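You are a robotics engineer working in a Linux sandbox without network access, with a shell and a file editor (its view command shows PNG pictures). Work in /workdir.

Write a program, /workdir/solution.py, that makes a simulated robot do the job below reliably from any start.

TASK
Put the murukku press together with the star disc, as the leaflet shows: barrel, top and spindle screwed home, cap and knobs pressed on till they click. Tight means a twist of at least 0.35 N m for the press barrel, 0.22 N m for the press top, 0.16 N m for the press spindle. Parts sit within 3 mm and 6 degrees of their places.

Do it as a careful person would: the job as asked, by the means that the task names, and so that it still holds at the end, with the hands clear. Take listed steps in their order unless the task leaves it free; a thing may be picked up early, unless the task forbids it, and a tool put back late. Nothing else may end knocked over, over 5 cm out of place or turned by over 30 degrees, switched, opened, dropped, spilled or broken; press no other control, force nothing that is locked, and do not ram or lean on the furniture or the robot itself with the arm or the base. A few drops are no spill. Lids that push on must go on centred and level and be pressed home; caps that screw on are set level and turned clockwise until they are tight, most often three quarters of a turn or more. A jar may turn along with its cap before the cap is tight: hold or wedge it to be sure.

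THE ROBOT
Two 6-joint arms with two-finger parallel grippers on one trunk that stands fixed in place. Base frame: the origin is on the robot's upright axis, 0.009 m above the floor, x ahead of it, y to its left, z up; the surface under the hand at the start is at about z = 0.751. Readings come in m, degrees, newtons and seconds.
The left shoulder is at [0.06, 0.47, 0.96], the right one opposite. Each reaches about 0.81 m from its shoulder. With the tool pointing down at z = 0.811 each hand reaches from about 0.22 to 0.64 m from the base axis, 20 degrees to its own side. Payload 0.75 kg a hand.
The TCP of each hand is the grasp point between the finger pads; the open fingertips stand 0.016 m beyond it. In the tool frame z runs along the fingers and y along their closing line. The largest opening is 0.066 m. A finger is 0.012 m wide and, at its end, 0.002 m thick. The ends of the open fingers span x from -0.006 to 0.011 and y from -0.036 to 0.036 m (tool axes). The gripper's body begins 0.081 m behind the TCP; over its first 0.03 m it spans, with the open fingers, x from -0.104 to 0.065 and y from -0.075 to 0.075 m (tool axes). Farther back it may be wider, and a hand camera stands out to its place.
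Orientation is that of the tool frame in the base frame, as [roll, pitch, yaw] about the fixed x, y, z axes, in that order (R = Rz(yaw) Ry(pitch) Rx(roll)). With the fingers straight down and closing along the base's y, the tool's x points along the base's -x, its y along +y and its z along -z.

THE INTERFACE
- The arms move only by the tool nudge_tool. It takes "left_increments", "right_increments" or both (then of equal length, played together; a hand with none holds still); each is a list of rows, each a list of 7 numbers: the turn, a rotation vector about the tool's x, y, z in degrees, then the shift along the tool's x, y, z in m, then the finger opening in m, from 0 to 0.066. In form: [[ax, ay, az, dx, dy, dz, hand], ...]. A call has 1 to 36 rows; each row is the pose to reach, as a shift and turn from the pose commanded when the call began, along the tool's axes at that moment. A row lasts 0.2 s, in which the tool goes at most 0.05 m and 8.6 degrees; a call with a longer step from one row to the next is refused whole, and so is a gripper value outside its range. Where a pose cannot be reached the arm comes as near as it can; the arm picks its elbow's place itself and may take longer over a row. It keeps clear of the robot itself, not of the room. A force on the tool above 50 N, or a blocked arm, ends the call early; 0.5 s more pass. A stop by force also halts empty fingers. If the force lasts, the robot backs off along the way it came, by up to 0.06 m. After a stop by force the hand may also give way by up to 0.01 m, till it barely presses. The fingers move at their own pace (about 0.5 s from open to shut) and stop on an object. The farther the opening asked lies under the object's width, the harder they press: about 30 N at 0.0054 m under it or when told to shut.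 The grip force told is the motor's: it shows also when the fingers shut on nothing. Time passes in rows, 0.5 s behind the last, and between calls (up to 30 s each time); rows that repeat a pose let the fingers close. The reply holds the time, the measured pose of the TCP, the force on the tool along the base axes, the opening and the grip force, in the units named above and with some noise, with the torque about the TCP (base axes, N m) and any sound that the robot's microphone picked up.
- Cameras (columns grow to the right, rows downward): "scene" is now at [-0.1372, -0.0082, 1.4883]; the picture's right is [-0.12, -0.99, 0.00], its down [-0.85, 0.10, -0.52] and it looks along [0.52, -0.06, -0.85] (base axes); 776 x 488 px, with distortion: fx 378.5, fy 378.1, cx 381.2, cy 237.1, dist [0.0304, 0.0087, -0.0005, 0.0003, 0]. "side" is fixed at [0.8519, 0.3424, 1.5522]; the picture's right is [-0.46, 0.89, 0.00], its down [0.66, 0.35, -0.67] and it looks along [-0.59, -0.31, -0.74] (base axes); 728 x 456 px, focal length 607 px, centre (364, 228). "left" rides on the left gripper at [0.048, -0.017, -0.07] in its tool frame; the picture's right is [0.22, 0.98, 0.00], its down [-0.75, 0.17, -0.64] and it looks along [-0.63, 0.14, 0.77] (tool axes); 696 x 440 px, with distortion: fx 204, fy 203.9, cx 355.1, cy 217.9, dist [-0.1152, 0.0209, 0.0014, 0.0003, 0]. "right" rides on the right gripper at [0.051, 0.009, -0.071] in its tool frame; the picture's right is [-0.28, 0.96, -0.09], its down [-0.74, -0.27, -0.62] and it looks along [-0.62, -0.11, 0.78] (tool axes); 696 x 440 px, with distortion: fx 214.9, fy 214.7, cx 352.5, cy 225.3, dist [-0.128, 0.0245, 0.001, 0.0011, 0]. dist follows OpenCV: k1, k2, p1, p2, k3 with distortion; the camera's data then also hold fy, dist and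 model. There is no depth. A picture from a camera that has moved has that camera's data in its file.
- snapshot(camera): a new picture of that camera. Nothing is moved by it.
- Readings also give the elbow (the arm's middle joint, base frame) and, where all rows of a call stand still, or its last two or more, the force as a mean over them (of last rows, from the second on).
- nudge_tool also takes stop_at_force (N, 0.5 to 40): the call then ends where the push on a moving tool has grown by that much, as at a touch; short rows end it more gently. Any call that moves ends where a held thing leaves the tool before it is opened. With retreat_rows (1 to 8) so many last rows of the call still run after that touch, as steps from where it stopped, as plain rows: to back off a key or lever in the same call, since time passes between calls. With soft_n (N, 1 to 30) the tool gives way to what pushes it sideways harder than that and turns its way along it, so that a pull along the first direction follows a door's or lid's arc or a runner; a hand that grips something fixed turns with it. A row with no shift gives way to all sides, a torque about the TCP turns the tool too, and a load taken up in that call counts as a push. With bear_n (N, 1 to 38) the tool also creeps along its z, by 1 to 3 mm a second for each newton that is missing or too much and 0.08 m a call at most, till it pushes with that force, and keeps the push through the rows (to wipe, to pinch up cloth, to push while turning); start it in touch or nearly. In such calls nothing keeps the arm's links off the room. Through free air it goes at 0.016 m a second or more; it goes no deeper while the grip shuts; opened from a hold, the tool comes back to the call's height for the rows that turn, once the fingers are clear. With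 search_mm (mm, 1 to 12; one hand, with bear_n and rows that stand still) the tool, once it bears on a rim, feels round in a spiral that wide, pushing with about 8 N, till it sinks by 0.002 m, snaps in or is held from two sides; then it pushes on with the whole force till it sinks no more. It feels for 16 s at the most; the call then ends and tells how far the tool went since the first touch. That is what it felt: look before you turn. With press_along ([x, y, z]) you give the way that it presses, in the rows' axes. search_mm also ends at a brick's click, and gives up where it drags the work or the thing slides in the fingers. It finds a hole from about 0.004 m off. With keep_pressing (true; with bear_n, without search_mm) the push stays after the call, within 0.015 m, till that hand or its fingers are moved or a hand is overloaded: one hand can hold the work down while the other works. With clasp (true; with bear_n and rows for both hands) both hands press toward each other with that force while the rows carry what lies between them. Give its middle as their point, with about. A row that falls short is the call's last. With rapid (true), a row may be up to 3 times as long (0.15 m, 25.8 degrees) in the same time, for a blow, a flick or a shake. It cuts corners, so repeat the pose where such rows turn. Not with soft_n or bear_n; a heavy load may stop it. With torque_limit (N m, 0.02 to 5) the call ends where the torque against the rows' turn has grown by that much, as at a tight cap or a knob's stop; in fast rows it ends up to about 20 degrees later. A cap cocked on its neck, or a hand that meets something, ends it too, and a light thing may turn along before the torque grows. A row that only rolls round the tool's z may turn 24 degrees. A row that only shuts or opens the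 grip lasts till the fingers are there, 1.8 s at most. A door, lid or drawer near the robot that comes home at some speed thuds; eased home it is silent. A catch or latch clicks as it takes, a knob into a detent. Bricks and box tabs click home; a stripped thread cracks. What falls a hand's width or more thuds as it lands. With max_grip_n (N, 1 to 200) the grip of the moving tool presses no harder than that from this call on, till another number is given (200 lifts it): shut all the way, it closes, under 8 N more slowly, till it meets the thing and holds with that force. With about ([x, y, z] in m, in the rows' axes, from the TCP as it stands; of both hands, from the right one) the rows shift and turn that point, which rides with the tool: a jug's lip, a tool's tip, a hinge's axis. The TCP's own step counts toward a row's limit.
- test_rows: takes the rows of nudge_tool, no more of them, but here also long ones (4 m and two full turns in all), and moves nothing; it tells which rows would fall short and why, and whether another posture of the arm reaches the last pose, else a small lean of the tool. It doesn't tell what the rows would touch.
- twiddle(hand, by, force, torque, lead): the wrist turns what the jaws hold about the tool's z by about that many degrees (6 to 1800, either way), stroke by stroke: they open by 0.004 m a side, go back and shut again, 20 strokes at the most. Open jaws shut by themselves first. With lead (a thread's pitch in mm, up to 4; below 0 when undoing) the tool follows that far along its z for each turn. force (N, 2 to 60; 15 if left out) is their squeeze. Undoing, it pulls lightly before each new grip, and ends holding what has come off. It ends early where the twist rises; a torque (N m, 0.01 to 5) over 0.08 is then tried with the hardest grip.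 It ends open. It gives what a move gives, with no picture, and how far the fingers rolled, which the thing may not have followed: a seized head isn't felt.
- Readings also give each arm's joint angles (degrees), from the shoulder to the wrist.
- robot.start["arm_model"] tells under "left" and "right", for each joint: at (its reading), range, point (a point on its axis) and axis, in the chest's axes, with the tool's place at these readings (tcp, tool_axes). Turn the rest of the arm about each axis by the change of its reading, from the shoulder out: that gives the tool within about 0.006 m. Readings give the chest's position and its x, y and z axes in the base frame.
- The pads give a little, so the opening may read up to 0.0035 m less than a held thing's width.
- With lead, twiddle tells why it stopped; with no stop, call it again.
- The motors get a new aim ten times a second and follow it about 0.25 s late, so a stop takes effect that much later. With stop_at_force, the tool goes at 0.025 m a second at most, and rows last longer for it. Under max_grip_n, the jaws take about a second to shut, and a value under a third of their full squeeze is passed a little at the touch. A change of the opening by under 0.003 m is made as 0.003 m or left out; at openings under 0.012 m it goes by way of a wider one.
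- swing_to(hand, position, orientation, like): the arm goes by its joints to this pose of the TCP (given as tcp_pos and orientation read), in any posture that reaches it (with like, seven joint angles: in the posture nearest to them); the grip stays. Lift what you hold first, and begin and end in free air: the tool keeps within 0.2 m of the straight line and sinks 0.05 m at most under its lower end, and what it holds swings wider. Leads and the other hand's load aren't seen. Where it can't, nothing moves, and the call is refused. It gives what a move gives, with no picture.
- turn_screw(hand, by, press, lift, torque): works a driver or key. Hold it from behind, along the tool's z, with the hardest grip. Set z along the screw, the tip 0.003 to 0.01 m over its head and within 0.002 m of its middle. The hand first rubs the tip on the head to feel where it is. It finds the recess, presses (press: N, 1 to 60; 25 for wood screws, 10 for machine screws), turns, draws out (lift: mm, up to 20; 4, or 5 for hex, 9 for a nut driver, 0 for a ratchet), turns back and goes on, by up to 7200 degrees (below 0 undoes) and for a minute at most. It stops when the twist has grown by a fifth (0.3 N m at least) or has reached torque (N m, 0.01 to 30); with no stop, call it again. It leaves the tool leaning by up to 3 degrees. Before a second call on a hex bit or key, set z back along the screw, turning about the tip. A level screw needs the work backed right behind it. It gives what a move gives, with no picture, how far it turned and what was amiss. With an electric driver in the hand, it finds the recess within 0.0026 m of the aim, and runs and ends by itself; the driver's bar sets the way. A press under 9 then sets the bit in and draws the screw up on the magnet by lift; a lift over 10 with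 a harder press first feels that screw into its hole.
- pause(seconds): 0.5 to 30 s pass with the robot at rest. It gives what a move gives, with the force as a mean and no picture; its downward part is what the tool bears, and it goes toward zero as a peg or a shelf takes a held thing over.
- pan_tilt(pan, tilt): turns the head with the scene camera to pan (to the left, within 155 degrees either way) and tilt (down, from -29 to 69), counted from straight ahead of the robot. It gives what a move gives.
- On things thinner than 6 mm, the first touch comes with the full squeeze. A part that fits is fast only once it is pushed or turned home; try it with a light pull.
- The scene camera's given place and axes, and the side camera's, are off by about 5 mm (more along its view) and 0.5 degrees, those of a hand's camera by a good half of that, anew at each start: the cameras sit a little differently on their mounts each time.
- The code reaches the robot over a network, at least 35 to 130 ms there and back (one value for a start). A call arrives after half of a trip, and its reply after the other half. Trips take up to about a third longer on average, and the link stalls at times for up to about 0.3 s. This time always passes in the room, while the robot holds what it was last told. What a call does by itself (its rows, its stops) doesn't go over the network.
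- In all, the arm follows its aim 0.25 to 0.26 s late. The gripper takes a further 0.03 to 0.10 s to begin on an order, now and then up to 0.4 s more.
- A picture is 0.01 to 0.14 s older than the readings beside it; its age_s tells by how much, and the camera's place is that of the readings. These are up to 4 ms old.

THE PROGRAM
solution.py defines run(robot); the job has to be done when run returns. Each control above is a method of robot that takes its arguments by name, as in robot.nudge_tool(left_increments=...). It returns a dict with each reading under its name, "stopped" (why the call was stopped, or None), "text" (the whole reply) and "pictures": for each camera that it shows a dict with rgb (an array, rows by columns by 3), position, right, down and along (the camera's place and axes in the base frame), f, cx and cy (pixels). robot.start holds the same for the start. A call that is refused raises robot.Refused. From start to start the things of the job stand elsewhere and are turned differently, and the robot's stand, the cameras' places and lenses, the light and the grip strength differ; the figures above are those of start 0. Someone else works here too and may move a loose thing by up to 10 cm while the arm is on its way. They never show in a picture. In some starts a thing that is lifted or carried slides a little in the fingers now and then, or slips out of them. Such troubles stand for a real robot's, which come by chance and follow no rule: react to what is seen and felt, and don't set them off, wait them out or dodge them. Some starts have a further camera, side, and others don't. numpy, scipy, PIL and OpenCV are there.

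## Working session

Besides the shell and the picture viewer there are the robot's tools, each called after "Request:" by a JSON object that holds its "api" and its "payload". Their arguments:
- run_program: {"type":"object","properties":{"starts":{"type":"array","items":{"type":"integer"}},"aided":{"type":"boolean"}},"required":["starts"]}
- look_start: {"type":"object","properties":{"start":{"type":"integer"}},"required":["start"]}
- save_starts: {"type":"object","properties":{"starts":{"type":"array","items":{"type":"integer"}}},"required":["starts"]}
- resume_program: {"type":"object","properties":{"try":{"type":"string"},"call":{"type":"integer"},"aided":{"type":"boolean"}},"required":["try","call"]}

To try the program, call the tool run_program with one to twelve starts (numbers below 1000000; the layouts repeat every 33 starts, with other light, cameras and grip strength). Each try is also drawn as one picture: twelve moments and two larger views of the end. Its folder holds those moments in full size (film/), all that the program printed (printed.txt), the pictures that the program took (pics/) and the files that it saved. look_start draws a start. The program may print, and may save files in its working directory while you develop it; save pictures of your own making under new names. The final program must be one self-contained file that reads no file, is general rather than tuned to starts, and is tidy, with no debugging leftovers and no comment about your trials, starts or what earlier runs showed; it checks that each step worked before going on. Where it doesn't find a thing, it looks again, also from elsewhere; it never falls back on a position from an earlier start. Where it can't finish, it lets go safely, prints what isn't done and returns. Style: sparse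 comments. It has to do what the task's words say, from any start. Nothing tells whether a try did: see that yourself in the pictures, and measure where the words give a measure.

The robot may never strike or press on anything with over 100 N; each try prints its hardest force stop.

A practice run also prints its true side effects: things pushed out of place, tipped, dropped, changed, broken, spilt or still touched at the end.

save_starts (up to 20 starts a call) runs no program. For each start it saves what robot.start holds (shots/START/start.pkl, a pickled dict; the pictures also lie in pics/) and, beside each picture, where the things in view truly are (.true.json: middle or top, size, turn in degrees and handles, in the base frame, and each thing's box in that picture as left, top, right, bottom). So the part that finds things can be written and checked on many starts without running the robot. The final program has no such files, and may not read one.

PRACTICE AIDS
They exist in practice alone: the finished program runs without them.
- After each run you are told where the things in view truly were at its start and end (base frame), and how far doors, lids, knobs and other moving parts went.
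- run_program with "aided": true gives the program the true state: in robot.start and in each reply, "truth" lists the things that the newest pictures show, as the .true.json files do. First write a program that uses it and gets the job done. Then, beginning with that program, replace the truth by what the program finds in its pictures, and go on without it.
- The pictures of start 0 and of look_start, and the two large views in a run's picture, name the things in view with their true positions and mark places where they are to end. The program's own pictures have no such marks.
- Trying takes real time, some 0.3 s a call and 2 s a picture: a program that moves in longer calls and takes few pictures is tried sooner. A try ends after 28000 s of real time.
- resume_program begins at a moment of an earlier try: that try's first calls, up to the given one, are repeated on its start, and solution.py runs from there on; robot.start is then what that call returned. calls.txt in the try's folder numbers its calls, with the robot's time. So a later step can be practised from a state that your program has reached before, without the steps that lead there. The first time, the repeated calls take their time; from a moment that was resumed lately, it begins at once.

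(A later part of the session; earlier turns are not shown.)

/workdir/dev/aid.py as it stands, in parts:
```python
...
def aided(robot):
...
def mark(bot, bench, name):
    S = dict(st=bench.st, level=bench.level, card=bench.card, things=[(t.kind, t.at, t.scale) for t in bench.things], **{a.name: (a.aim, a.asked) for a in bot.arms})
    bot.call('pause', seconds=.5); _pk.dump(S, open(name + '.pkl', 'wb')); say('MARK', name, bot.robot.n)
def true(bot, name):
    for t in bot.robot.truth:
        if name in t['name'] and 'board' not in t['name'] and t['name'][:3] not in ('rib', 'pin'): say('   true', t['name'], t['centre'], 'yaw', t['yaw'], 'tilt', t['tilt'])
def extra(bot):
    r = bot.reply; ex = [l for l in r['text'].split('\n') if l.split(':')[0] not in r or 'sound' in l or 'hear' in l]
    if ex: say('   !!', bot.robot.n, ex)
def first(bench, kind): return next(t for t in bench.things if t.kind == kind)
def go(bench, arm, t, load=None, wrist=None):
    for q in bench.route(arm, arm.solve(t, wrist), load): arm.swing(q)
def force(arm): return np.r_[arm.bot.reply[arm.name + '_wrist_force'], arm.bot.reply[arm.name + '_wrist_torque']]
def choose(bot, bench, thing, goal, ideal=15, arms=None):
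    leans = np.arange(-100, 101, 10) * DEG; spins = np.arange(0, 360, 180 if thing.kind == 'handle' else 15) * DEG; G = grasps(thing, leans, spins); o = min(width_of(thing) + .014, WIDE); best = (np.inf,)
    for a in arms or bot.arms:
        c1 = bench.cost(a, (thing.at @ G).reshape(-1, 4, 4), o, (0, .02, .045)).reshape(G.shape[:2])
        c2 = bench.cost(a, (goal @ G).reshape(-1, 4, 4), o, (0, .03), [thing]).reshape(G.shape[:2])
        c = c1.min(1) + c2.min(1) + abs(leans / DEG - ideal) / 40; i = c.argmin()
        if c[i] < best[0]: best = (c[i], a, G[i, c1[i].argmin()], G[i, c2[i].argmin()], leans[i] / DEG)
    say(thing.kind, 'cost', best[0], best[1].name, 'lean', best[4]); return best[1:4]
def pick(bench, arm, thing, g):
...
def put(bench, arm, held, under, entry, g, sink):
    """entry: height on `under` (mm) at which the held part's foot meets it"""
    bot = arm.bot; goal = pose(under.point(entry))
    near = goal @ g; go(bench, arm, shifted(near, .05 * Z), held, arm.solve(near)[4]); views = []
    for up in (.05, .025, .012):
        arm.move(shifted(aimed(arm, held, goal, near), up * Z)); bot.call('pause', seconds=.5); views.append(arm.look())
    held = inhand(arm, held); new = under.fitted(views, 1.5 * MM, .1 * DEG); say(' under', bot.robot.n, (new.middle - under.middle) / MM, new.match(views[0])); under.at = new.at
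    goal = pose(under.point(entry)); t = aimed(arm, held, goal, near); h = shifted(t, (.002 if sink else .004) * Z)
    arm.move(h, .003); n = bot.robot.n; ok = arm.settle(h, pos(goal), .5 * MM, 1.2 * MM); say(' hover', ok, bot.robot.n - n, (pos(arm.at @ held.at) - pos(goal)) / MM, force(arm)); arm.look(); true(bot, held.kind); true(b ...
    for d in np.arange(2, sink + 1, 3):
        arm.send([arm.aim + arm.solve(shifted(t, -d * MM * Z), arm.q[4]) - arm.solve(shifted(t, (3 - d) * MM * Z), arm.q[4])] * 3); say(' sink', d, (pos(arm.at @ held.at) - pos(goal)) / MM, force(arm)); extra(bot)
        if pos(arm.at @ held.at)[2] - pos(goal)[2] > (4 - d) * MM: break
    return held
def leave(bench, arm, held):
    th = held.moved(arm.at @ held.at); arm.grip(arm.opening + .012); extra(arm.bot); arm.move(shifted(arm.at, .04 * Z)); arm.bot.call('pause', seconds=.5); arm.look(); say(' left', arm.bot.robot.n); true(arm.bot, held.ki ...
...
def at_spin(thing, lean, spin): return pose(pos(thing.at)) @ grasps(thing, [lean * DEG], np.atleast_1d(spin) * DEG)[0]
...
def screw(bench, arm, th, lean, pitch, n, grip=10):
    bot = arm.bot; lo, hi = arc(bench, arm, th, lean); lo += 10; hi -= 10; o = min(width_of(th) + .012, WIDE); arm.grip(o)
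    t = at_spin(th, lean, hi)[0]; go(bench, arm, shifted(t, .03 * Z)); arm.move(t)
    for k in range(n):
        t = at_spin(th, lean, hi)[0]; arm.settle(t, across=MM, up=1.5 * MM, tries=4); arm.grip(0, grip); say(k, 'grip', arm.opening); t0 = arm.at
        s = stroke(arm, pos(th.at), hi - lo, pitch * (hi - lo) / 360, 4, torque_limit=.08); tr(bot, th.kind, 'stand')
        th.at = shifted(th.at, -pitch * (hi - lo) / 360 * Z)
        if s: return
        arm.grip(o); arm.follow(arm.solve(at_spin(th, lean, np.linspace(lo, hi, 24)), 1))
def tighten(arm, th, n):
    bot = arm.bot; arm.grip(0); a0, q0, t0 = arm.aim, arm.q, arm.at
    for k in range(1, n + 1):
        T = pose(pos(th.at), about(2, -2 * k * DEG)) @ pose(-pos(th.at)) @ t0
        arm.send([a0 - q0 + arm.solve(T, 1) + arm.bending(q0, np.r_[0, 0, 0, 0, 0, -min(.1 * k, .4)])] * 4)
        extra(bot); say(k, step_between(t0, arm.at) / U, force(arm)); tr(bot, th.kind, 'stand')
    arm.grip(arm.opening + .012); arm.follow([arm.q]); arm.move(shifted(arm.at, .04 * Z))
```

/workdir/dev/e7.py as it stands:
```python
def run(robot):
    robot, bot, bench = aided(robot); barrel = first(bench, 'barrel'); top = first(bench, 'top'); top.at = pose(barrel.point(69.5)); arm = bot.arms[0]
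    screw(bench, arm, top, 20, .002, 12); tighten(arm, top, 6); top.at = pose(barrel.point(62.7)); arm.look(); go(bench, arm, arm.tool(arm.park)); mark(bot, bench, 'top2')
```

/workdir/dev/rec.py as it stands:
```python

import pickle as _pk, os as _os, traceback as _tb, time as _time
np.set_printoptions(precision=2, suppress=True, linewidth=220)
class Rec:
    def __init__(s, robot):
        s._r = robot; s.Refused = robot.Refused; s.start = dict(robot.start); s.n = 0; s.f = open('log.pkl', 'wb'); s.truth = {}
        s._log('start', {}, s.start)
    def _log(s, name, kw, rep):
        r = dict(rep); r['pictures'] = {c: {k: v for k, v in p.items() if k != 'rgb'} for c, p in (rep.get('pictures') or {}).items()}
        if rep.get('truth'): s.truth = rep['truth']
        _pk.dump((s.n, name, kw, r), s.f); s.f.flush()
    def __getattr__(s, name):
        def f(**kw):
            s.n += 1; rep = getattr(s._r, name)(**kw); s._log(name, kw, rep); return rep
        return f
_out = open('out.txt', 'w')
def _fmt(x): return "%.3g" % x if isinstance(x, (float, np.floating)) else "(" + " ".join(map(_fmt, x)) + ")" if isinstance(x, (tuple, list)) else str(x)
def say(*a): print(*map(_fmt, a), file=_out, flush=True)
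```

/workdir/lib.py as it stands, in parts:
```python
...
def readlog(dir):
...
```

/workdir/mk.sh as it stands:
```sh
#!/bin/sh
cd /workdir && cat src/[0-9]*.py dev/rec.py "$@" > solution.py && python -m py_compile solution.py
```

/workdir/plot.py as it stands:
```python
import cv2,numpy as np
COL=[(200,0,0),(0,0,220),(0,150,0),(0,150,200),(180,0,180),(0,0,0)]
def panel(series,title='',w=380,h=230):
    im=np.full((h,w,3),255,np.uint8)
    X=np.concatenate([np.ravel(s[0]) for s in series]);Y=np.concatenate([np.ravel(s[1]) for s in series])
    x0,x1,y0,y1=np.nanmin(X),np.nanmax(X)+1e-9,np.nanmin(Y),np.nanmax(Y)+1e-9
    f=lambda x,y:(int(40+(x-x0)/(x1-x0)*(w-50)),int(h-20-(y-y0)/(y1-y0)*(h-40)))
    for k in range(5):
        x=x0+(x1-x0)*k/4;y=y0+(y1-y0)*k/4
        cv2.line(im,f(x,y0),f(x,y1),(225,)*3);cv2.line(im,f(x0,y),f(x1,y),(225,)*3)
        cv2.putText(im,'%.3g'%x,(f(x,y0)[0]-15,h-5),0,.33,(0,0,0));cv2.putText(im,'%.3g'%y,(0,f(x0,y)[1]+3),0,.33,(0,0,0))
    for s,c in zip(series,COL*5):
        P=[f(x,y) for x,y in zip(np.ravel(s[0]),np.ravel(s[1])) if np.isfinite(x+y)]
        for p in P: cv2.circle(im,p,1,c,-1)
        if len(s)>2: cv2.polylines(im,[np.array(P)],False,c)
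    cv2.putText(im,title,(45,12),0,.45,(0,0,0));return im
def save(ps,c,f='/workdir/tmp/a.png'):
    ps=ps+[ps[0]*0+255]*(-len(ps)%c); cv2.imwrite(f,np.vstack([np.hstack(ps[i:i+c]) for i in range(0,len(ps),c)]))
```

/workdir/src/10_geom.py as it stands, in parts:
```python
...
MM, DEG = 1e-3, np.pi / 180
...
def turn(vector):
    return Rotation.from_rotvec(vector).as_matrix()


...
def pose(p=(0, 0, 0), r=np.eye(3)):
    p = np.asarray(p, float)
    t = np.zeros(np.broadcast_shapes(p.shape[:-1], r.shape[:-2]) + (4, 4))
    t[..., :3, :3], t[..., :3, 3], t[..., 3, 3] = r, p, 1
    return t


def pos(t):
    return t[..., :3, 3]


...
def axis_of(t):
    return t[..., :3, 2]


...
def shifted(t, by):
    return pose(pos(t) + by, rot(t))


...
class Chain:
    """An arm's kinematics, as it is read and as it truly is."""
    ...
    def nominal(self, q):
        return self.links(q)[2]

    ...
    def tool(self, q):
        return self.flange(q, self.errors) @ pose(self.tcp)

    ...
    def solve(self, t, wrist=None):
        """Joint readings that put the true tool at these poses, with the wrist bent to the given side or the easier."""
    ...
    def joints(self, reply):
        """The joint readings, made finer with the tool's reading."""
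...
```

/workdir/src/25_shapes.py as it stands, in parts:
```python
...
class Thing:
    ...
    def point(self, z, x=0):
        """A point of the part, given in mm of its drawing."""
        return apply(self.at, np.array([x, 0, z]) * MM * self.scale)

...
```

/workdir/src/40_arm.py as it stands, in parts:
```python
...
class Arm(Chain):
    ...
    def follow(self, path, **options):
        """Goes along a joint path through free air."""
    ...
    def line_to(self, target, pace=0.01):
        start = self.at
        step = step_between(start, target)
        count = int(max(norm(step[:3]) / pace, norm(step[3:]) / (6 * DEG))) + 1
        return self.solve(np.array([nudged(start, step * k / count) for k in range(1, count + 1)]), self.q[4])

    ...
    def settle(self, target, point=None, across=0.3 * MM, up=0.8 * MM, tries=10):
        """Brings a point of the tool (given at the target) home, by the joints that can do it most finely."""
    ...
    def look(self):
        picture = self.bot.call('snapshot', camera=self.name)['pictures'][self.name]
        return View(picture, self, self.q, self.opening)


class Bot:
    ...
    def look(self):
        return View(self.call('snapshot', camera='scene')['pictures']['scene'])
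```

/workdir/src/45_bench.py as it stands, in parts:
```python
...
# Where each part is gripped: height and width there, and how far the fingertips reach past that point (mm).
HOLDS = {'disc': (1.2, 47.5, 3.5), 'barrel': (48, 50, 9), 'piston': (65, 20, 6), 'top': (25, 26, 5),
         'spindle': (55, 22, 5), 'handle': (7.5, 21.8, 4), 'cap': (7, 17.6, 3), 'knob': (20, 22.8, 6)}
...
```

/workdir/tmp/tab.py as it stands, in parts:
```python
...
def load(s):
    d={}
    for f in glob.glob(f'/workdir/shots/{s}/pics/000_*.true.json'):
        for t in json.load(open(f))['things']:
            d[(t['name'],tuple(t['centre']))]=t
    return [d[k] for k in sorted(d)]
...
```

```bash
cd /workdir && sed -i 's/screw(bench, arm, top, 20, .002, 12)/screw(bench, arm, top, 20, .002, 12, 200)/' dev/e7.py && sed -i 's/torque_limit=.08); tr/torque_limit=.12); tr/' dev/aid.py && ./mk.sh dev/aid.py dev/e7.py
```

```text
(no output)
```

Request:
{"api": "resume_program", "payload": {"try": "015_start2", "call": 299, "aided": true}}

```text
start 2: the program ran to its end; ended at 695 s after 111 calls; force stops 1, the hardest at 54 N; side effects: none; picture: runs/017_start2/film.png
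truly, at the start (base frame, m): press stand middle [0.43, 0.033, 0.804], turned -79.0 degrees; star disc middle [0.346, 0.22, 0.786], turned -72.0 degrees; press piston middle [0.436, 0.278, 0.811], turned 55.0 degrees; cross handle middle [0.559, -0.28, 0.786], turned -8.0 degrees; press barrel middle [0.373, 0.413, 0.793], turned 32.0 degrees; press top middle [0.445, 0.168, 0.791], turned -19.0 degrees; press spindle middle [0.437, -0.359, 0.776], turned 157.0 degrees; spindle cap middle [0.344, -0.042, 0.772], turned 151.0 degrees; wooden knob middle [0.33, 0.07, 0.778], turned 172.0 degrees; wooden knob middle [0.561, -0.172, 0.786], turned -122.0 degrees; pinhole disc middle [0.334, 0.288, 0.786], turned -80.0 degrees; disc board middle [0.393, 0.225, 0.776], turned -80.0 degrees; ribbon disc middle [0.359, 0.145, 0.786], turned -80.0 degrees; murukku leaflet middle [0.607, 0.163, 0.899], turned -81.0 degrees; spindle board middle [0.483, -0.198, 0.785], turned -92.0 degrees
truly, at the end (base frame, m): press stand middle [0.417, 0.026, 0.804], turned -97.0 degrees; cross handle middle [0.559, -0.28, 0.786], turned -8.0 degrees; press barrel middle [0.417, 0.026, 0.869], turned -164.0 degrees; press top middle [0.417, 0.026, 0.915], turned 87.0 degrees; press spindle middle [0.437, -0.359, 0.776], turned 157.0 degrees; spindle cap middle [0.344, -0.042, 0.772], turned 151.0 degrees; wooden knob middle [0.33, 0.07, 0.778], turned 172.0 degrees; wooden knob middle [0.561, -0.172, 0.786], turned -122.0 degrees; press lever middle [0.396, 0.69, 0.834], turned to -0.0 degrees (shut 0.0, open 140.0); press plate middle [0.361, 0.685, 0.8], turned to -0.0 degrees (shut 0.0, open 112.0); puri press middle [0.36, 0.686, 0.8], turned -83.0 degrees; pinhole disc middle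 [0.334, 0.288, 0.786], turned -80.0 degrees; disc board middle [0.393, 0.225, 0.776], turned -80.0 degrees
truly, parts that move: press lever turns from 0 (shut) to 140 (open) degrees: -0 at the start, -0 to -0 on the way, -0 at the end; press plate turns from 0 (shut) to 112 (open) degrees: -0 at the start, -0 to -0 on the way, -0 at the end
```

```bash
cd /workdir && cat runs/017*/out.txt; tail -1 runs/017*/calls.txt
```

```text
arc 20 -140 35 36
0 grip 0.0248
 stroke 10 slack 12 [-1.29 -1.2   0.07 -0.61  0.25  0.71] z 933.3 [-15.4   13.1    2.     0.07  -0.12   0.14] None
     (top 419 27 916 yaw -121 tilt 0) (stand 419 27 804 yaw -96 tilt 0)
1 grip 0.0244
 stroke 16 slack 13 [-0.7  -1.46 -0.19 -0.49  0.09  1.07] z 933.2 [-14.8   11.6    1.2    0.2   -0.06   0.16] None
     (top 419 27 916 yaw -141 tilt 0) (stand 419 27 804 yaw -96 tilt 0)
2 grip 0.0245
 stroke 22 slack 13 [-1.09 -1.59 -0.21 -0.52  0.21  0.51] z 933.0 [-15.1   12.3   -0.1    0.01  -0.17   0.16] None
     (top 419 27 915 yaw 176 tilt 0) (stand 419 27 804 yaw -96 tilt 0)
3 grip 0.0239
 stroke 27 slack 13 [-1.12 -1.77 -0.12 -0.59  0.28  0.32] z 932.9 [-15.4   10.5   -0.2   -0.21  -0.25   0.16] None
     (top 419 27 915 yaw 121 tilt 0) (stand 419 27 804 yaw -96 tilt 0)
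4 grip 0.0248
 stroke 36 slack 12 [-0.97 -1.7  -0.4  -0.23  0.08 -0.1 ] z 932.4 [-13.7   16.4    2.9   -0.35  -0.33   0.13] None
     (top 419 26 915 yaw 95 tilt 0) (stand 419 27 804 yaw -96 tilt 0)
5 grip 0.0246
 stroke 45 slack 13 [-1.1  -1.52 -0.45 -0.7   0.72  0.35] z 932.4 [-8.2  12.8   7.9   0.13 -0.35  0.15] None
     (top 419 26 915 yaw 87 tilt 0) (stand 419 26 804 yaw -96 tilt 0)
6 grip 0.0232
 stroke 54 slack 13 [-1.43 -0.63 -0.2  -0.44  0.72  1.  ] z 932.2 [-7.2   4.4  12.2  -0.04 -0.33  0.23] None
     (top 419 27 915 yaw 74 tilt 0) (stand 419 27 804 yaw -96 tilt 0)
7 grip 0.0248
 stroke 63 slack 13 [-1.53 -1.04 -0.14 -0.83  0.91  0.77] z 932.3 [-9.3  10.4  20.2  -0.06 -0.21  0.19] None
     (top 419 27 915 yaw 57 tilt 0) (stand 419 27 804 yaw -96 tilt 0)
8 grip 0.0248
 stroke 72 slack 12 [-2.2  -0.78 -0.35 -1.17  1.41  0.91] z 932.2 [-7.   15.8  26.4  -0.14 -0.66  0.18] None
     (top 419 27 914 yaw 44 tilt 0) (stand 419 27 804 yaw -96 tilt 0)
9 grip 0.0312
 stroke 81 slack 13 [-3.19 -2.57 -0.17 -0.29  0.21 -0.32] z 932.2 [-17.5   13.2   -1.1   -0.37  -0.18   0.16] None
     (top 419 27 914 yaw 27 tilt 0) (stand 419 27 804 yaw -96 tilt 0)
10 grip 0.0231
 stroke 90 slack 13 [-1.85 -2.64 -0.35 -0.97  0.7   0.23] z 932.0 [-8.7  19.9  12.1   0.03 -0.54  0.17] None
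     (top 419 26 914 yaw -17 tilt 0) (stand 419 26 804 yaw -96 tilt 0)
11 grip 0.0232
 stroke 98 slack 11 [ -2.14  -1.05   1.08   0.66   0.72 116.52] z 933.0 [-6.7  10.   -6.6  -0.15 -0.11 -0.07] stopped in row 11 (left hand): the torque grew by the amount asked; the commanded pose is now the measured one
     (top 418 27 915 yaw 101 tilt 0) (stand 418 27 804 yaw -96 tilt 0)
1 [-0.27 -1.01 -0.58  0.28  0.05 -2.21] [ 4.8  -7.7   3.1   0.28  0.28  0.11]
     (top 417 26 915 yaw 99 tilt 0) (stand 417 26 804 yaw -97 tilt 0)
2 [-0.16 -1.12 -0.63  0.42 -0.23 -4.67] [ 7.1  -8.6   7.5   0.22  0.5   0.11]
     (top 417 26 915 yaw 96 tilt 0) (stand 417 26 804 yaw -97 tilt 0)
3 [-0.   -1.54 -0.53  0.74 -0.16 -6.85] [ 3.2  -4.4   6.6  -0.06  0.23  0.11]
     (top 417 26 915 yaw 94 tilt 0) (stand 417 26 804 yaw -97 tilt 0)
4 [ 0.02 -1.52 -0.59  0.91 -0.36 -9.44] [ 2.2  -2.4   5.1  -0.16  0.19  0.11]
     (top 417 26 915 yaw 91 tilt 0) (stand 417 26 804 yaw -97 tilt 0)
5 [  0.04  -1.7   -0.38   0.94  -0.35 -11.51] [ 5.9  -8.2   7.9   0.13  0.25  0.09]
     (top 417 26 915 yaw 89 tilt 0) (stand 417 26 804 yaw -97 tilt 0)
6 [  0.08  -1.7   -0.36   0.96  -0.35 -13.44] [ 5.9  -7.4   7.1   0.23  0.2   0.09]
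     (top 417 26 915 yaw 87 tilt 0) (stand 417 26 804 yaw -97 tilt 0)
MARK top2 111
410 695.2 s pause
```

```bash
cd /workdir && for r in 013 014 015 016 017; do echo $r; stat -c '%y %n' runs/${r}*/solution.py runs/${r}*/log.pkl runs/${r}*/film.png runs/${r}*/calls.txt | cut -c12-20,36-; stat -c '%w %n' runs/${r}*/out.txt | cut -c12-20,36-; ls -l --time-style=full-iso runs/${r}*/pics/*.png | awk '{print substr($7,1,8), $9}' | sed -n '1p;$p'; done
```

```text
013
14:56:58. runs/013_start2/solution.py
14:57:20. runs/013_start2/log.pkl
00:00:00. runs/013_start2/film.png
00:00:00. runs/013_start2/calls.txt
14:56:59. runs/013_start2/out.txt
014
14:58:16. runs/014_start2/solution.py
14:59:35. runs/014_start2/log.pkl
00:00:00. runs/014_start2/film.png
00:00:00. runs/014_start2/calls.txt
14:58:17. runs/014_start2/out.txt
00:00:00 runs/014_start2/pics/214_right.png
00:00:00 runs/014_start2/pics/238_side.png
015
15:00:50. runs/015_start2/solution.py
15:03:16. runs/015_start2/log.pkl
00:00:00. runs/015_start2/film.png
00:00:00. runs/015_start2/calls.txt
15:00:51. runs/015_start2/out.txt
00:00:00 runs/015_start2/pics/251_left.png
00:00:00 runs/015_start2/pics/342_left.png
016
15:07:38. runs/016_start2/solution.py
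15:17:01. runs/016_start2/log.pkl
00:00:00. runs/016_start2/film.png
00:00:00. runs/016_start2/calls.txt
15:07:39. runs/016_start2/out.txt
00:00:00 runs/016_start2/pics/432_left.png
00:00:00 runs/016_start2/pics/432_left.png
017
15:18:45. runs/017_start2/solution.py
15:29:30. runs/017_start2/log.pkl
00:00:00. runs/017_start2/film.png
00:00:00. runs/017_start2/calls.txt
15:18:46. runs/017_start2/out.txt
00:00:00 runs/017_start2/pics/464_left.png
00:00:00 runs/017_start2/pics/464_left.pngls: cannot access 'runs/013*/pics/*.png': No such file or directory
```

```bash
cd /workdir && for r in runs/003* runs/005* runs/006* runs/007* runs/009* runs/010* runs/011*; do echo $r $(stat -c '%w' $r/log.pkl | cut -c12-19) $(stat -c '%y' $r/log.pkl | cut -c12-19) $(tail -1 $r/calls.txt) pics $(ls $r/pics/*.png 2>/dev/null | wc -l); done; nproc; ps aux --sort=-%cpu | head -5 | cut -c1-200
```

```text
runs/003_start0 13:52:23 13:54:43 234 230.2 s nudge_tool pics 4
runs/003_start1 13:52:29 13:54:56 234 250.3 s nudge_tool pics 4
runs/005_start0 13:59:36 14:02:17 208 224.8 s snapshot pics 73
runs/005_start1 13:59:37 14:02:24 208 243.8 s snapshot pics 73
runs/005_start2 13:59:40 14:02:25 208 234.2 s snapshot pics 73
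runs/006_start0 14:11:42 14:16:23 277 351.4 s nudge_tool pics 62
runs/006_start1 14:11:43 14:16:22 251 361.1 s nudge_tool pics 57
runs/006_start2 14:11:41 14:16:21 251 356.0 s nudge_tool pics 57
runs/007_start0 14:22:26 14:24:44 145 176.8 s nudge_tool pics 4
runs/009_start0 14:35:55 14:38:53 394 298.9 s swing_to pics 4
runs/010_start0 14:42:58 14:44:02 64 57.0 s snapshot pics 16
runs/010_start2 14:43:02 14:44:44 97 90.5 s pause pics 22
runs/011_start2 14:47:00 14:50:17 169 272.1 s pause pics 0
2
USER       PID %CPU %MEM    VSZ   RSS TTY      STAT START   TIME COMMAND
root         1  0.2  0.3  65036 13028 ?        S<Ll 13:43   0:17 /process_api --firecracker-init --addr 0.0.0.0:2024 --max-ws-buffer-size 32768 --block-local-connections --log-vsock-port 5002 --contro
root       405  0.2  0.0      0     0 ?        I    13:43   0:15 [kdamond.0]
root      2363  0.0  0.0      0     0 ?        I    14:42   0:00 [kworker/1:1-events]
```

```bash
cd /workdir && sed -i "s/'top': (25, 26, 5)/'top': (28, 26, 4)/" src/45_bench.py && cat > tmp/g2.py <<'E'
from lib import *
exec(open('dev/rec.py').read().replace("open('out.txt', 'w')","sys.stdout").replace("'log.pkl'","'/dev/null'")); exec(open('dev/aid.py').read())
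class R:
    Refused=Exception
    start=dict(readlog('runs/017_start2')[0][3])
robot,bot,bench=aided(R); 
for a in bot.arms: a.q=a.park; print(a.limits.T/DEG)
b=first(bench,'barrel'); first(bench,'top').at=pose(b.point(62.7))
for k,z,x in (('spindle',90,0),('handle',133,0),('cap',145,0),('knob',141,53)):
  for t in [t for t in bench.things if t.kind==k]:
    print(k,t.middle,axis_of(t.at))
    try: choose(bot,bench,t,pose(b.point(z,x)),30)
    except Exception as e: print('none')
E
python -m tmp.g2
```

```text
[[-175. -104.    2. -175. -105. -175.]
 [ 175.   70.  178.  175.  126.  175.]]
[[-175. -104.    2. -175. -105. -175.]
 [ 175.   70.  178.  175.  126.  175.]]
spindle [ 0.44 -0.36  0.78] [0.61 0.78 0.12]
spindle cost 1.58 right lean 50
handle [ 0.57 -0.28  0.79] [-0. -0.  1.]
handle cost 2.05 right lean 40
cap [ 0.35 -0.04  0.77] [0. 0. 1.]
cap cost 1.35 right lean 30
knob [0.34 0.07 0.78] [0.15 0.99 0.02]
knob cost 1.93 left lean 50
knob [ 0.57 -0.17  0.79] [0.54 0.84 0.01]
knob cost 2.86 right lean 100
```

```bash
cd /workdir && python - <<'E'
s=open('dev/aid.py').read()
a=s.index("    for d in np.arange(2, sink + 1, 3):"); b=s.index("    return held\ndef leave")
s=s[:a]+'''    if sink:
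        s = arm.follow(arm.line_to(shifted(t, -sink * MM * Z), MM), stop_at_force=10); say(' sink', s, (pos(arm.at @ held.at) - pos(goal)) / MM, force(arm)); extra(bot); true(bot, held.kind)
'''+s[b:]
s=s.replace("pitch * (hi - lo) / 360, 4, torque_limit=.12)","pitch * (hi - lo) / 360, 7.5, torque_limit=.08)").replace("np.linspace(lo, hi, 24)","np.linspace(lo, hi, 21)").replace("say(k, 'grip', arm.opening)","say(k, 'grip', arm.opening, bot.reply['clock'], int(_time.time()) % 10000)").replace("t = at_spin(th, lean, hi)[0]; arm.settle(t, across=MM, up=1.5 * MM, tries=4)","t = at_spin(th, lean, hi)[0]; arm.settle(t, across=1.2 * MM, up=1.5 * MM, tries=2)")
open('dev/aid.py','w').write(s)
E
cat > dev/e7.py <<'E'
def run(robot):
    robot, bot, bench = aided(robot); barrel = first(bench, 'barrel'); top = first(bench, 'top'); top.at = pose(barrel.point(69.5)); arm = bot.arms[0]
    screw(bench, arm, top, 20, .002, 10, 10); tighten(arm, top, 3); top.at = pose(barrel.point(62.7)); arm.look(); go(bench, arm, arm.tool(arm.park)); mark(bot, bench, 'top2')
    sp = first(bench, 'spindle'); arm, g1, g2 = choose(bot, bench, sp, pose(top.point(32)), 30)
    held = put(bench, arm, pick(bench, arm, sp, g1), top, 32, g2, 20); sp = leave(bench, arm, held); mark(bot, bench, 'spindle')
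E
./mk.sh dev/aid.py dev/e7.py
```

```text
(no output)
```

Request:
{"api": "resume_program", "payload": {"try": "015_start2", "call": 299, "aided": true}}

```text
start 2: the program ran to its end; ended at 627 s after 101 calls; force stops 0; side effects: none; picture: runs/018_start2/film.png
truly, at the start (base frame, m): press stand middle [0.43, 0.033, 0.804], turned -79.0 degrees; star disc middle [0.346, 0.22, 0.786], turned -72.0 degrees; press piston middle [0.436, 0.278, 0.811], turned 55.0 degrees; cross handle middle [0.559, -0.28, 0.786], turned -8.0 degrees; press barrel middle [0.373, 0.413, 0.793], turned 32.0 degrees; press top middle [0.445, 0.168, 0.791], turned -19.0 degrees; press spindle middle [0.437, -0.359, 0.776], turned 157.0 degrees; spindle cap middle [0.344, -0.042, 0.772], turned 151.0 degrees; wooden knob middle [0.33, 0.07, 0.778], turned 172.0 degrees; wooden knob middle [0.561, -0.172, 0.786], turned -122.0 degrees; pinhole disc middle [0.334, 0.288, 0.786], turned -80.0 degrees; disc board middle [0.393, 0.225, 0.776], turned -80.0 degrees; ribbon disc middle [0.359, 0.145, 0.786], turned -80.0 degrees; murukku leaflet middle [0.607, 0.163, 0.899], turned -81.0 degrees; spindle board middle [0.483, -0.198, 0.785], turned -92.0 degrees
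truly, at the end (base frame, m): press stand middle [0.423, -0.012, 0.804], turned -82.0 degrees; cross handle middle [0.559, -0.28, 0.786], turned -8.0 degrees; press barrel middle [0.423, -0.012, 0.869], turned -149.0 degrees; press top middle [0.423, -0.012, 0.913], turned 66.0 degrees; press spindle middle [0.437, 0.264, 0.785], turned 86.0 degrees; spindle cap middle [0.339, -0.048, 0.772], turned 140.0 degrees; wooden knob middle [0.33, 0.07, 0.778], turned 172.0 degrees; wooden knob middle [0.561, -0.172, 0.786], turned -122.0 degrees; ribbon disc middle [0.363, 0.151, 0.786], turned -76.0 degrees; murukku leaflet middle [0.607, 0.163, 0.899], turned -81.0 degrees; spindle board middle [0.483, -0.198, 0.785], turned -92.0 degrees; disc board middle [0.393, 0.225, 0.776], turned -80.0 degrees; press lever middle [0.396, 0.69, 0.834], turned to -0.0 degrees (shut 0.0, open 140.0); press plate middle [0.361, 0.685, 0.8], turned to -0.0 degrees (shut 0.0, open 112.0); puri press middle [0.36, 0.686, 0.8], turned -83.0 degrees; pinhole disc middle [0.334, 0.288, 0.786], turned -80.0 degrees
truly, parts that move: press lever turns from 0 (shut) to 140 (open) degrees: -0 at the start, -0 to -0 on the way, -0 at the end; press plate turns from 0 (shut) to 112 (open) degrees: -0 at the start, -0 to -0 on the way, -0 at the end
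```

```bash
cd /workdir && cat runs/018*/out.txt; tail -1 runs/018*/calls.txt
```

```text
arc 20 -135 35 35
0 grip 0.0252 418 6762
 stroke 7 slack 17 [-0.75 -0.1   0.27 -0.24  0.26 -0.01] z 933.6 [-15.    13.4   -0.4   -0.2   -0.24   0.13] None
     (top 419 27 916 yaw -102 tilt 0) (stand 419 27 804 yaw -96 tilt 0)
1 grip 0.0248 432 6784
 stroke 11 slack 16 [-2.48 -2.2  -2.42 -0.16  0.55  0.25] z 936.3 [-9.5   5.    0.1  -0.01 -0.08  0.08] None
     (top 418 26 915 yaw 123 tilt 0) (stand 418 26 804 yaw -97 tilt 0)
2 grip 0.0251 448 6811
 stroke 17 slack 17 [-5.57 -4.81 -3.38 -0.07  0.38 -0.34] z 934.0 [-18.    11.8    0.6   -0.29  -0.25   0.17] None
     (top 414 25 914 yaw -12 tilt 0) (stand 414 25 804 yaw -100 tilt 0)
3 grip 0.0251 465 6845
 stroke 22 slack 17 [-8.44 -5.05 -0.53 -0.37  0.97 -0.77] z 936.4 [-19.    13.1    0.5   -0.11  -0.25   0.09] None
     (top 413 24 914 yaw -102 tilt 0) (stand 413 24 804 yaw -101 tilt 0)
4 grip 0 484 6887
 stroke 28 slack 15 [-2.52 -5.21  0.02 -0.74  0.43 -0.57] z 939.9 [-7.3  14.3  -2.1  -0.11 -0.32  0.17] None
     (top 401 12 916 yaw -136 tilt 3) (stand 407 12 806 yaw -91 tilt 3)
5 grip 0 502 6918
 stroke 33 slack 17 [ 2.38  1.46  0.66 -0.13 -0.11  0.58] z 936.2 [-14.4   13.    -3.9   -0.08  -0.21   0.14] None
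     (top 406 13 914 yaw -69 tilt 0) (stand 406 13 804 yaw -89 tilt 0)
6 grip 0 518 6942
 stroke 39 slack 18 [-0.45 -0.13  0.78 -0.07 -0.2  -0.01] z 933.2 [-14.4   14.    -4.    -0.06  -0.2    0.07] None
     (top 412 -9 913 yaw -133 tilt 0) (stand 412 -9 804 yaw -73 tilt 0)
7 grip 0 534 6956
 stroke 43 slack 18 [ 0.02 -0.2  -1.89 -0.07  0.28  0.55] z 931.1 [-14.    12.6   -3.9   -0.08  -0.18   0.06] None
     (top 412 -9 913 yaw -174 tilt 0) (stand 412 -9 804 yaw -73 tilt 0)
8 grip 0 550 6971
 stroke 49 slack 19 [-1.81  0.84 -8.09  0.59  0.85 -0.01] z 918.5 [-14.9   12.6   -2.8   -0.07  -0.18   0.08] None
     (top 412 -9 913 yaw 145 tilt 0) (stand 412 -9 804 yaw -73 tilt 0)
9 grip 0 566 6991
 stroke 55 slack 19 [-3.36  0.4  -4.44  0.46  0.84  0.03] z 923.5 [-14.7   12.5   -2.    -0.07  -0.19   0.11] None
     (top 412 -9 913 yaw 103 tilt 0) (stand 412 -9 804 yaw -73 tilt 0)
1 [ 0.21 -3.38 -1.93 -0.09 -0.17 -2.08] [ 5.5  -8.9   3.9   0.19  0.18  0.13]
     (top 423 -12 913 yaw 64 tilt 0) (stand 423 -12 804 yaw -82 tilt 0)
2 [-0.57 -3.83 -9.75  0.64  0.5  -4.88] [  8.5  -13.9    3.2    0.24   0.1    0.1 ]
     (top 423 -12 913 yaw 64 tilt 0) (stand 423 -12 804 yaw -82 tilt 0)
3 [ -1.48  -4.2  -15.82   1.26   0.6   -7.65] [ 11.4  -17.4    3.2    0.18   0.19   0.09]
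     (top 423 -12 913 yaw 64 tilt 0) (stand 423 -12 804 yaw -82 tilt 0)
MARK top2 67
spindle cost 1.58 right lean 50
 refit [ 0.88  0.34 -0.15] (0.279 227)
 at True [-0.11 -0.55 -0.37]
 grip 0.0205 0.0216 33.1
 inhand 80 [ 0.2  -0.13  0.91] [-0.29  1.55  0.36] (0.451 177) (0.508 177)
 inhand 91 [-3.5  -0.92  4.1 ] [ 0.18  8.45 -0.27] (0.0261 179) (0.256 180)
 under 91 [-0.14 -0.77  0.87] (-0.0119 296)
 hover True 2 [ 0.39 -0.09  1.34] [ 7.5   6.8  -3.4  -0.07 -0.07  0.  ]
   true press spindle (0.42 0.015 0.964) yaw -116 tilt 9
   true spindle cap (0.339 -0.048 0.772) yaw 140 tilt 0
   true press stand (0.423 -0.012 0.804) yaw -82 tilt 0
 sink None [ -0.22   0.62 -10.34] [ 0.4  -0.9   4.   -0.04  0.08  0.27]
   true press spindle (0.419 0.016 0.953) yaw -116 tilt 9
   true spindle cap (0.339 -0.048 0.772) yaw 140 tilt 0
   !! 97 (heard: thud)
 left 100
   true press spindle (0.437 0.264 0.785) yaw 86 tilt 84
   true spindle cap (0.339 -0.048 0.772) yaw 140 tilt 0
   true press stand (0.423 -0.012 0.804) yaw -82 tilt 0
MARK spindle 101
400 627.2 s pause
```

```bash
cd /workdir && cat > tmp/g3.py <<'E'
from lib import *
L=readlog(sys.argv[1]); nm=sys.argv[2]; ch=Chain(L[0][3],nm); ch.errors=pickle.load(open('tmp/cal.pkl','rb'))[2][nm]
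T=None; last=L[0][3]['clock']
for n,name,kw,r in L[1:int(sys.argv[4])]:
    if 'clock' not in r or name=='snapshot': continue
    if name=='swing_to' and kw['hand']==nm: T=pose(kw['position'],Rotation.from_euler('xyz',kw['orientation'],degrees=True).as_matrix())
    rows=kw.get(nm+'_increments')
    if rows and T is not None: x=np.array(rows[-1]); T=T@pose(x[3:6],turn(x[:3]*DEG))
    q=ch.joints(r)
    if T is not None and n>=int(sys.argv[3]):
        e=ch.errors; ch.errors=e*0; a=ch.solve(T,q[4]); ch.errors=e
        print(n,name[:3],rows and len(rows),'%.1f'%(r['clock']-last),np.round(q/DEG).astype(int),(a-q)/DEG,np.round(pos(ch.tool(q))/MM,1),'%.0f'%(r[nm+'_opening']/MM),r['stopped'] or '')
    last=r['clock']
print(L[62][3]['text'])
E
python -m tmp.g3 runs/018_start2 left 1 64 | sed 's/  */ /g' | sed -n '1,30p;45,90p'
```

```text
2 swi None 1.7 [-57 50 34 19 97 -80] [-0.13 -0.17 -1.37 0.29 0.51 -0.29] [423.6 26.5 954.6] 36 
3 nud 2 1.5 [-57 48 41 20 91 -83] [-0.05 -1.63 0.89 -0.11 -0.85 -0.22] [424.1 26.7 934.6] 38 
4 nud 1 0.9 [-57 48 41 20 90 -83] [-0.04 -1.99 0.49 -0.16 -0.57 -0.19] [424.5 26.2 934.1] 38 
5 nud 1 0.8 [-57 48 42 19 90 -83] [-0.11 -2.48 0.37 -0.16 -0.52 -0.03] [424.3 26.3 934. ] 38 
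6 nud 2 2.1 [-57 47 42 19 90 -83] [-0.12 -2.18 -0.17 -0.06 -0.08 0.15] [424. 26.2 934.1] 25 
7 nud 21 5.3 [-43 46 44 -21 88 82] [ 0.16 -0.39 -1. -0.26 0.25 0.37] [426.5 28.7 933.5] 23 
8 nud 2 1.6 [-43 46 44 -21 88 82] [ 0.16 -0.55 -0.7 -0.25 -0.12 0.34] [426.1 28.9 933.5] 37 
9 nud 21 4.8 [-57 47 42 20 90 -82] [-0.03 -0.04 -1.57 0.2 0.76 -0.32] [424. 25.1 939.5] 37 
10 nud 2 2.0 [-57 47 41 20 90 -83] [-0.04 -0.42 -0.87 0.09 0.13 0.01] [424.4 25.4 939.5] 25 
11 nud 21 6.2 [-43 47 43 -21 89 81] [ 0.45 -0.54 -1.13 0.05 0.49 0.13] [424.2 27. 936.2] 24 
12 nud 2 1.6 [-43 47 43 -21 89 81] [ 0.46 -0.56 -1.11 0.01 0.34 0.14] [423.9 27.3 936.1] 38 
13 nud 21 4.7 [-57 47 42 20 90 -83] [-0.24 0.08 -1.73 0.39 0.84 -0.19] [427.7 29. 940.6] 38 
14 nud 1 1.0 [-58 48 41 20 91 -83] [-0.04 -0.14 -1.46 -0.06 0.41 -0.01] [423.4 25.6 937.6] 38 
15 nud 1 0.8 [-57 48 40 19 91 -83] [ 0.1 -0.44 -0.86 0.13 -0.07 0.17] [425.9 24.8 938.1] 38 
16 nud 2 2.0 [-57 48 40 19 91 -83] [ 0.1 -0.45 -0.85 0.07 -0.15 0.17] [425.9 25.1 938.1] 25 
17 nud 21 8.2 [-44 46 44 -20 88 81] [ 0.79 -0.36 -1.21 0.13 0.74 0.29] [419.6 23.8 933.9] 24 
18 nud 2 1.5 [-44 46 44 -20 89 81] [ 0.78 -0.5 -0.96 0.15 0.4 0.12] [419.3 24.1 933.7] 38 
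19 nud 21 4.8 [-57 47 42 20 90 -82] [-0.14 -0.18 -1.28 0.31 0.6 -0.23] [429.7 30.9 938.1] 38 
20 nud 1 0.8 [-57 48 41 20 91 -83] [-0.03 -0.57 -0.6 -0.22 0.02 -0.16] [424.6 25.7 937.3] 38 
21 nud 2 1.8 [-57 48 41 19 91 -83] [-0.06 -0.62 -0.39 0.06 -0.32 -0.11] [423.8 25.8 937.7] 25 
22 nud 21 7.6 [-44 46 44 -21 88 81] [ 0.91 -0.56 -0.79 0.29 -0.18 0.22] [419.3 24.2 936.3] 24 
23 nud 2 1.6 [-44 46 44 -21 89 81] [ 0.89 -0.66 -0.61 0.36 -0.48 0.17] [418.9 24.5 936.2] 38 
24 nud 21 4.8 [-57 47 43 20 89 -83] [-0.13 0.11 -1.7 0.06 0.71 0.08] [432.5 31.9 938. ] 37 
25 nud 1 0.9 [-57 47 41 20 90 -83] [-0.81 -0.05 -1.3 -1.05 0.45 0.73] [432.4 31.5 938.1] 37 
26 nud 1 0.7 [-57 48 41 20 90 -83] [-1.52 -0.1 -1.12 -1.86 0.36 0.98] [432.4 31.6 938.1] 37 
27 nud 2 3.2 [-57 48 40 19 90 -82] [-0.93 -0.11 -0.39 -0.86 0.4 0.31] [426.5 24. 940.7] 0 
28 nud 22 8.6 [-44 47 42 -21 90 81] [-1. -0.02 -0.76 -1.27 0.83 0.39] [421.6 24.6 939.8] 0 
29 nud 2 1.2 [-45 47 42 -22 90 81] [-0.06 -0.07 -0.78 -0.55 0.6 0.19] [412. 17.7 940.1] 37 
30 nud 21 4.8 [-58 47 43 18 90 -82] [-0.17 -0.27 -1.24 0.32 0.52 -0.01] [410.7 18.8 931.7] 37 
31 nud 1 0.8 [-57 48 41 19 90 -83] [ 0.16 -0.59 -0.75 0.3 -0.02 -0.29] [423.8 25.9 935. ] 37 
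46 nud 1 0.8 [-57 47 42 20 89 -84] [ 0.1 0.18 -1.59 0. 0.8 -0.09] [425.9 26.4 932.4] 37 
47 nud 1 0.8 [-57 48 41 19 90 -83] [ 0.06 -0.42 -0.66 -0.31 0.1 0.48] [426. 26.3 932.3] 37 
48 nud 2 2.9 [-57 48 41 19 90 -83] [-0.06 -0.78 -0.8 0.24 0.56 0.11] [425.9 25.3 927.3] 0 
49 nud 21 4.8 [-44 47 47 -20 86 82] [ 0.13 -0.31 -1.14 -0.34 0.39 0.48] [423.6 28.9 918.4] 0 
50 nud 2 2.0 [-44 47 46 -20 86 82] [ 0.01 -0.32 -1. -0.55 0.31 0.36] [425.2 30.1 918.8] 37 
51 nud 21 4.8 [-58 46 44 19 88 -83] [-0.01 0.49 -1.77 0.23 0.66 -0.43] [422.9 25.2 937. ] 36 
52 nud 1 0.8 [-57 48 42 20 89 -83] [ 0.08 0.08 -1.4 -0.06 0.79 -0.15] [427.6 26.2 930.6] 37 
53 nud 1 0.8 [-57 48 41 20 90 -84] [-0.32 -0.25 -1.14 -0.37 0.83 0.52] [427.2 26.4 930.8] 37 
54 nud 2 2.9 [-57 48 41 19 90 -83] [-0.03 -0.67 -0.64 0.05 0.33 0.15] [423.6 24.1 928.7] 0 
55 nud 21 4.8 [-44 46 47 -20 86 82] [ 0.1 -0.16 -1.4 -0.3 0.69 0.33] [423.5 30.8 923.4] 0 
56 nud 2 2.0 [-44 46 47 -20 86 82] [ 0.09 -0.29 -1.13 -0.28 0.36 0.25] [423.3 31. 923.5] 37 
57 nud 21 4.8 [-57 47 43 20 89 -82] [-0.46 -0.29 -1.2 0.03 -0.12 -0.65] [426.1 29.5 931.4] 36 
58 nud 2 1.4 [-57 47 43 20 90 -83] [-0.1 -0.43 -0.9 0.06 -0.19 -0.16] [423.6 26.5 931.7] 0 
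59 nud 4 1.4 [-58 47 43 20 88 -81] [-0.03 -1.28 0.31 -0.03 -0.46 0.41] [423.8 23.2 929.7] 0 
60 nud 4 1.3 [-58 47 44 19 87 -79] [-0.13 -2.11 0.43 0.18 -0.5 0.11] [423. 22.7 921.9] 0 
61 nud 4 1.4 [-58 47 47 19 85 -77] [-0.09 -2.45 -0.13 -0.08 -0.04 0.19] [422. 22.3 915.8] 0 
62 nud 2 2.0 [-58 47 47 20 85 -77] [-0.26 -2.2 -0.1 -0.23 -0.25 0.12] [423.5 24.1 918.6] 11 
63 nud 1 0.9 [-58 47 47 20 85 -77] [-0.21 -1.95 -0.37 -0.13 -0.36 -0.34] [422.6 24.5 918.6] 11 
clock: 585.5
left_tcp_pos: [0.4193, 0.0294, 0.9185]
left_orientation: [176.6, 19.4, -162.9]
left_wrist_force: [-0.6, 2.2, 5.3]
left_mean force: [-0.38, 1.14, 4.7]
left_wrist_torque: [-0.3, -0.01, -0.12]
left_opening: 0.0109
left_gripper_force: 0.0
left_joint angles: [57.6, 46.6, 0.0, 46.6, -19.6, 85.3, 76.5]
left_elbow: [0.1991, 0.2522, 1.1229]
right_tcp_pos: [0.2963, -0.4957, 1.077]
right_orientation: [176.8, -1.7, -179.1]
right_wrist_force: [5.4, -0.8, 2.3]
right_mean force: [6.54, -0.12, 1.96]
right_wrist_torque: [0.04, -0.2, 0.0]
right_opening: 0.0
right_gripper_force: 26.0
right_joint angles: [-8.6, -21.5, 0.0, 108.5, 2.9, 95.2, -9.3]
right_elbow: [0.006, -0.4621, 1.2612]
left joints allow a turn about the tool's z of: [250.0, -90.0]
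chest position: [-0.0001, 0.0004, 0.96]
chest axes: [[1.0, 0.0, 0.0002], [0.0, 1.0, -0.0002], [-0.0002, 0.0002, 1.0]]
head pan, tilt: [-1.5, 50.5]
```

```bash
cd /workdir && cat > tmp/g4.py <<'E'
from lib import *
from plot import *
def data(run,nm):
    L=readlog(run); ch=Chain(L[0][3],nm); q=ch.joints(L[0][3]); T=ch.nominal(q); out=[]; a=q
    for n,name,kw,r in L[1:]:
        if 'left_joint angles' not in r: continue
        q0=q; q=ch.joints(r); A=[a]
        if name=='swing_to' and kw['hand']==nm: T=pose(kw['position'],Rotation.from_euler('xyz',kw['orientation'],degrees=True).as_matrix()); A.append(ch.solve(T,q[4]))
        rows=kw.get(nm+'_increments')
        if rows:
            x=np.array(rows); ab=np.array(kw.get('about',[0,0,0.])); TT=T@pose(ab)@pose(x[:,3:6],turn(x[:,:3]*DEG))@pose(-ab); T=TT[-1]; A+=list(ch.solve(TT,q[4]))
        a=A[-1]
        if r['stopped']: break
        out.append(dict(n=n,name=name,A=np.array(A),q=q,q0=q0,clock=r['clock'],F=np.r_[r[nm+'_wrist_force'],r[nm+'_wrist_torque']]))
    return ch,out
if __name__=='__main__':
  for run in sys.argv[1:]:
    for nm in('left','right'):
        try: ch,D=data(run,nm)
        except Exception as e: print(run,e); continue
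        d=np.array([(b['q']-a['q'])/DEG for a,b in zip(D,D[1:]) if np.ptp(b['A'],axis=0).max()<1e-6 and np.ptp(a['A'],axis=0).max()>1e-3])
        print(run,nm,len(D),len(d),len(d) and np.sqrt((d**2).mean(0)), len(d) and abs(d).max(0))
E
python -m tmp.g4 runs/00[3-9]* runs/010*; python - <<'E'
import json,pickle
s=pickle.load(open('/workdir/shots/0/start.pkl','rb')); print(s['arm_model']['left']); print([k for k in s])
E
```

```text
runs/003_start0 tuple indices must be integers or slices, not str
runs/003_start0 tuple indices must be integers or slices, not str
runs/003_start1 tuple indices must be integers or slices, not str
runs/003_start1 tuple indices must be integers or slices, not str
runs/004_start0 tuple indices must be integers or slices, not str
runs/004_start0 tuple indices must be integers or slices, not str
runs/005_start0 tuple indices must be integers or slices, not str
runs/005_start0 tuple indices must be integers or slices, not str
runs/005_start1 tuple indices must be integers or slices, not str
runs/005_start1 tuple indices must be integers or slices, not str
runs/005_start2 tuple indices must be integers or slices, not str
runs/005_start2 tuple indices must be integers or slices, not str
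runs/006_start0 left 219 26 [0.06 0.2  0.12 0.32 0.21 0.19] [0.18 0.51 0.29 1.19 0.42 0.61]
runs/006_start0 right 219 27 [0.07 0.21 0.12 0.14 0.23 0.09] [0.19 0.38 0.29 0.39 0.54 0.23]
runs/006_start1 left 198 24 [0.07 0.18 0.12 0.23 0.19 0.12] [0.21 0.41 0.3  0.71 0.3  0.33]
runs/006_start1 right 198 24 [0.06 0.21 0.1  0.11 0.17 0.08] [0.22 0.38 0.29 0.43 0.31 0.29]
runs/006_start2 left 198 25 [0.11 0.2  0.11 0.48 0.24 0.31] [0.31 0.41 0.34 2.13 0.47 1.39]
runs/006_start2 right 198 23 [0.06 0.2  0.15 0.17 0.22 0.09] [0.22 0.43 0.44 0.48 0.43 0.21]
runs/007_start0 left 143 1 [0.19 0.14 0.19 0.05 0.01 0.1 ] [0.19 0.14 0.19 0.05 0.01 0.1 ]
runs/007_start0 right 143 4 [0.03 0.06 0.21 0.03 0.46 0.07] [0.06 0.12 0.42 0.05 0.92 0.12]
runs/008_start0 left 216 1 [0.28 0.2  0.32 0.   0.05 0.19] [0.28 0.2  0.32 0.   0.05 0.19]
runs/008_start0 right 216 0 0 0
runs/009_start0 left 394 1 [0.21 0.13 0.24 0.04 0.03 0.1 ] [0.21 0.13 0.24 0.04 0.03 0.1 ]
runs/009_start0 right 394 0 0 0
runs/010_start0 left 52 12 [0.11 0.05 0.09 0.2  0.09 0.25] [0.3  0.11 0.16 0.59 0.18 0.81]
runs/010_start0 right 52 1 [0.01 0.08 0.14 0.01 0.   0.  ] [0.01 0.08 0.14 0.01 0.   0.  ]
runs/010_start2 left 79 17 [0.12 0.04 0.09 0.17 0.1  0.13] [0.39 0.1  0.25 0.53 0.24 0.47]
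runs/010_start2 right 79 1 [0.08 0.06 0.13 0.01 0.05 0.09] [0.08 0.06 0.13 0.01 0.05 0.09]
{'at': [50.87, 11.6, 0.0, 73.75, 0.02, 95.56, 50.72], 'range': [[-175.0, 175.0], [-104.0, 70.0], [0.0, 0.0], [2.0, 178.0], [-175.0, 175.0], [-105.0, 126.0], [-175.0, 175.0]], 'point': [[0.06, 0.47, -0.0481], [0.06, 0.47, 0.0], [0.06, 0.47, 0.0], [0.1349, 0.3779, 0.2819], [0.2607, 0.2233, 0.2981], [0.3236, 0.146, 0.3062], [0.3225, 0.1473, 0.2015]], 'axis': [[0.0, 0.0, -1.0], [0.7757, 0.6311, 0.0], [0.0, 0.0, 0.0], [0.7757, 0.6311, 0.0], [-0.629, 0.7732, -0.0811], [0.7757, 0.6311, -0.0003], [0.0102, -0.0121, 0.9999]], 'slides': [False, False, False, False, False, False, False], 'tcp': [0.3216, 0.1484, 0.1065], 'tool_axes': [[-1.0, 0.0018, 0.0095], [0.0019, 0.9999, 0.0121], [-0.0094, 0.0121, -0.9999]]}
['stopped', 'text', 'clock', 'left_tcp_pos', 'left_orientation', 'left_wrist_force', 'left_wrist_torque', 'left_opening', 'left_gripper_force', 'left_joint angles', 'left_elbow', 'right_tcp_pos', 'right_orientation', 'right_wrist_force', 'right_wrist_torque', 'right_opening', 'right_gripper_force', 'right_joint angles', 'right_elbow', 'chest position', 'chest axes', 'head pan, tilt', 'pictures', 'arm_model']
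```

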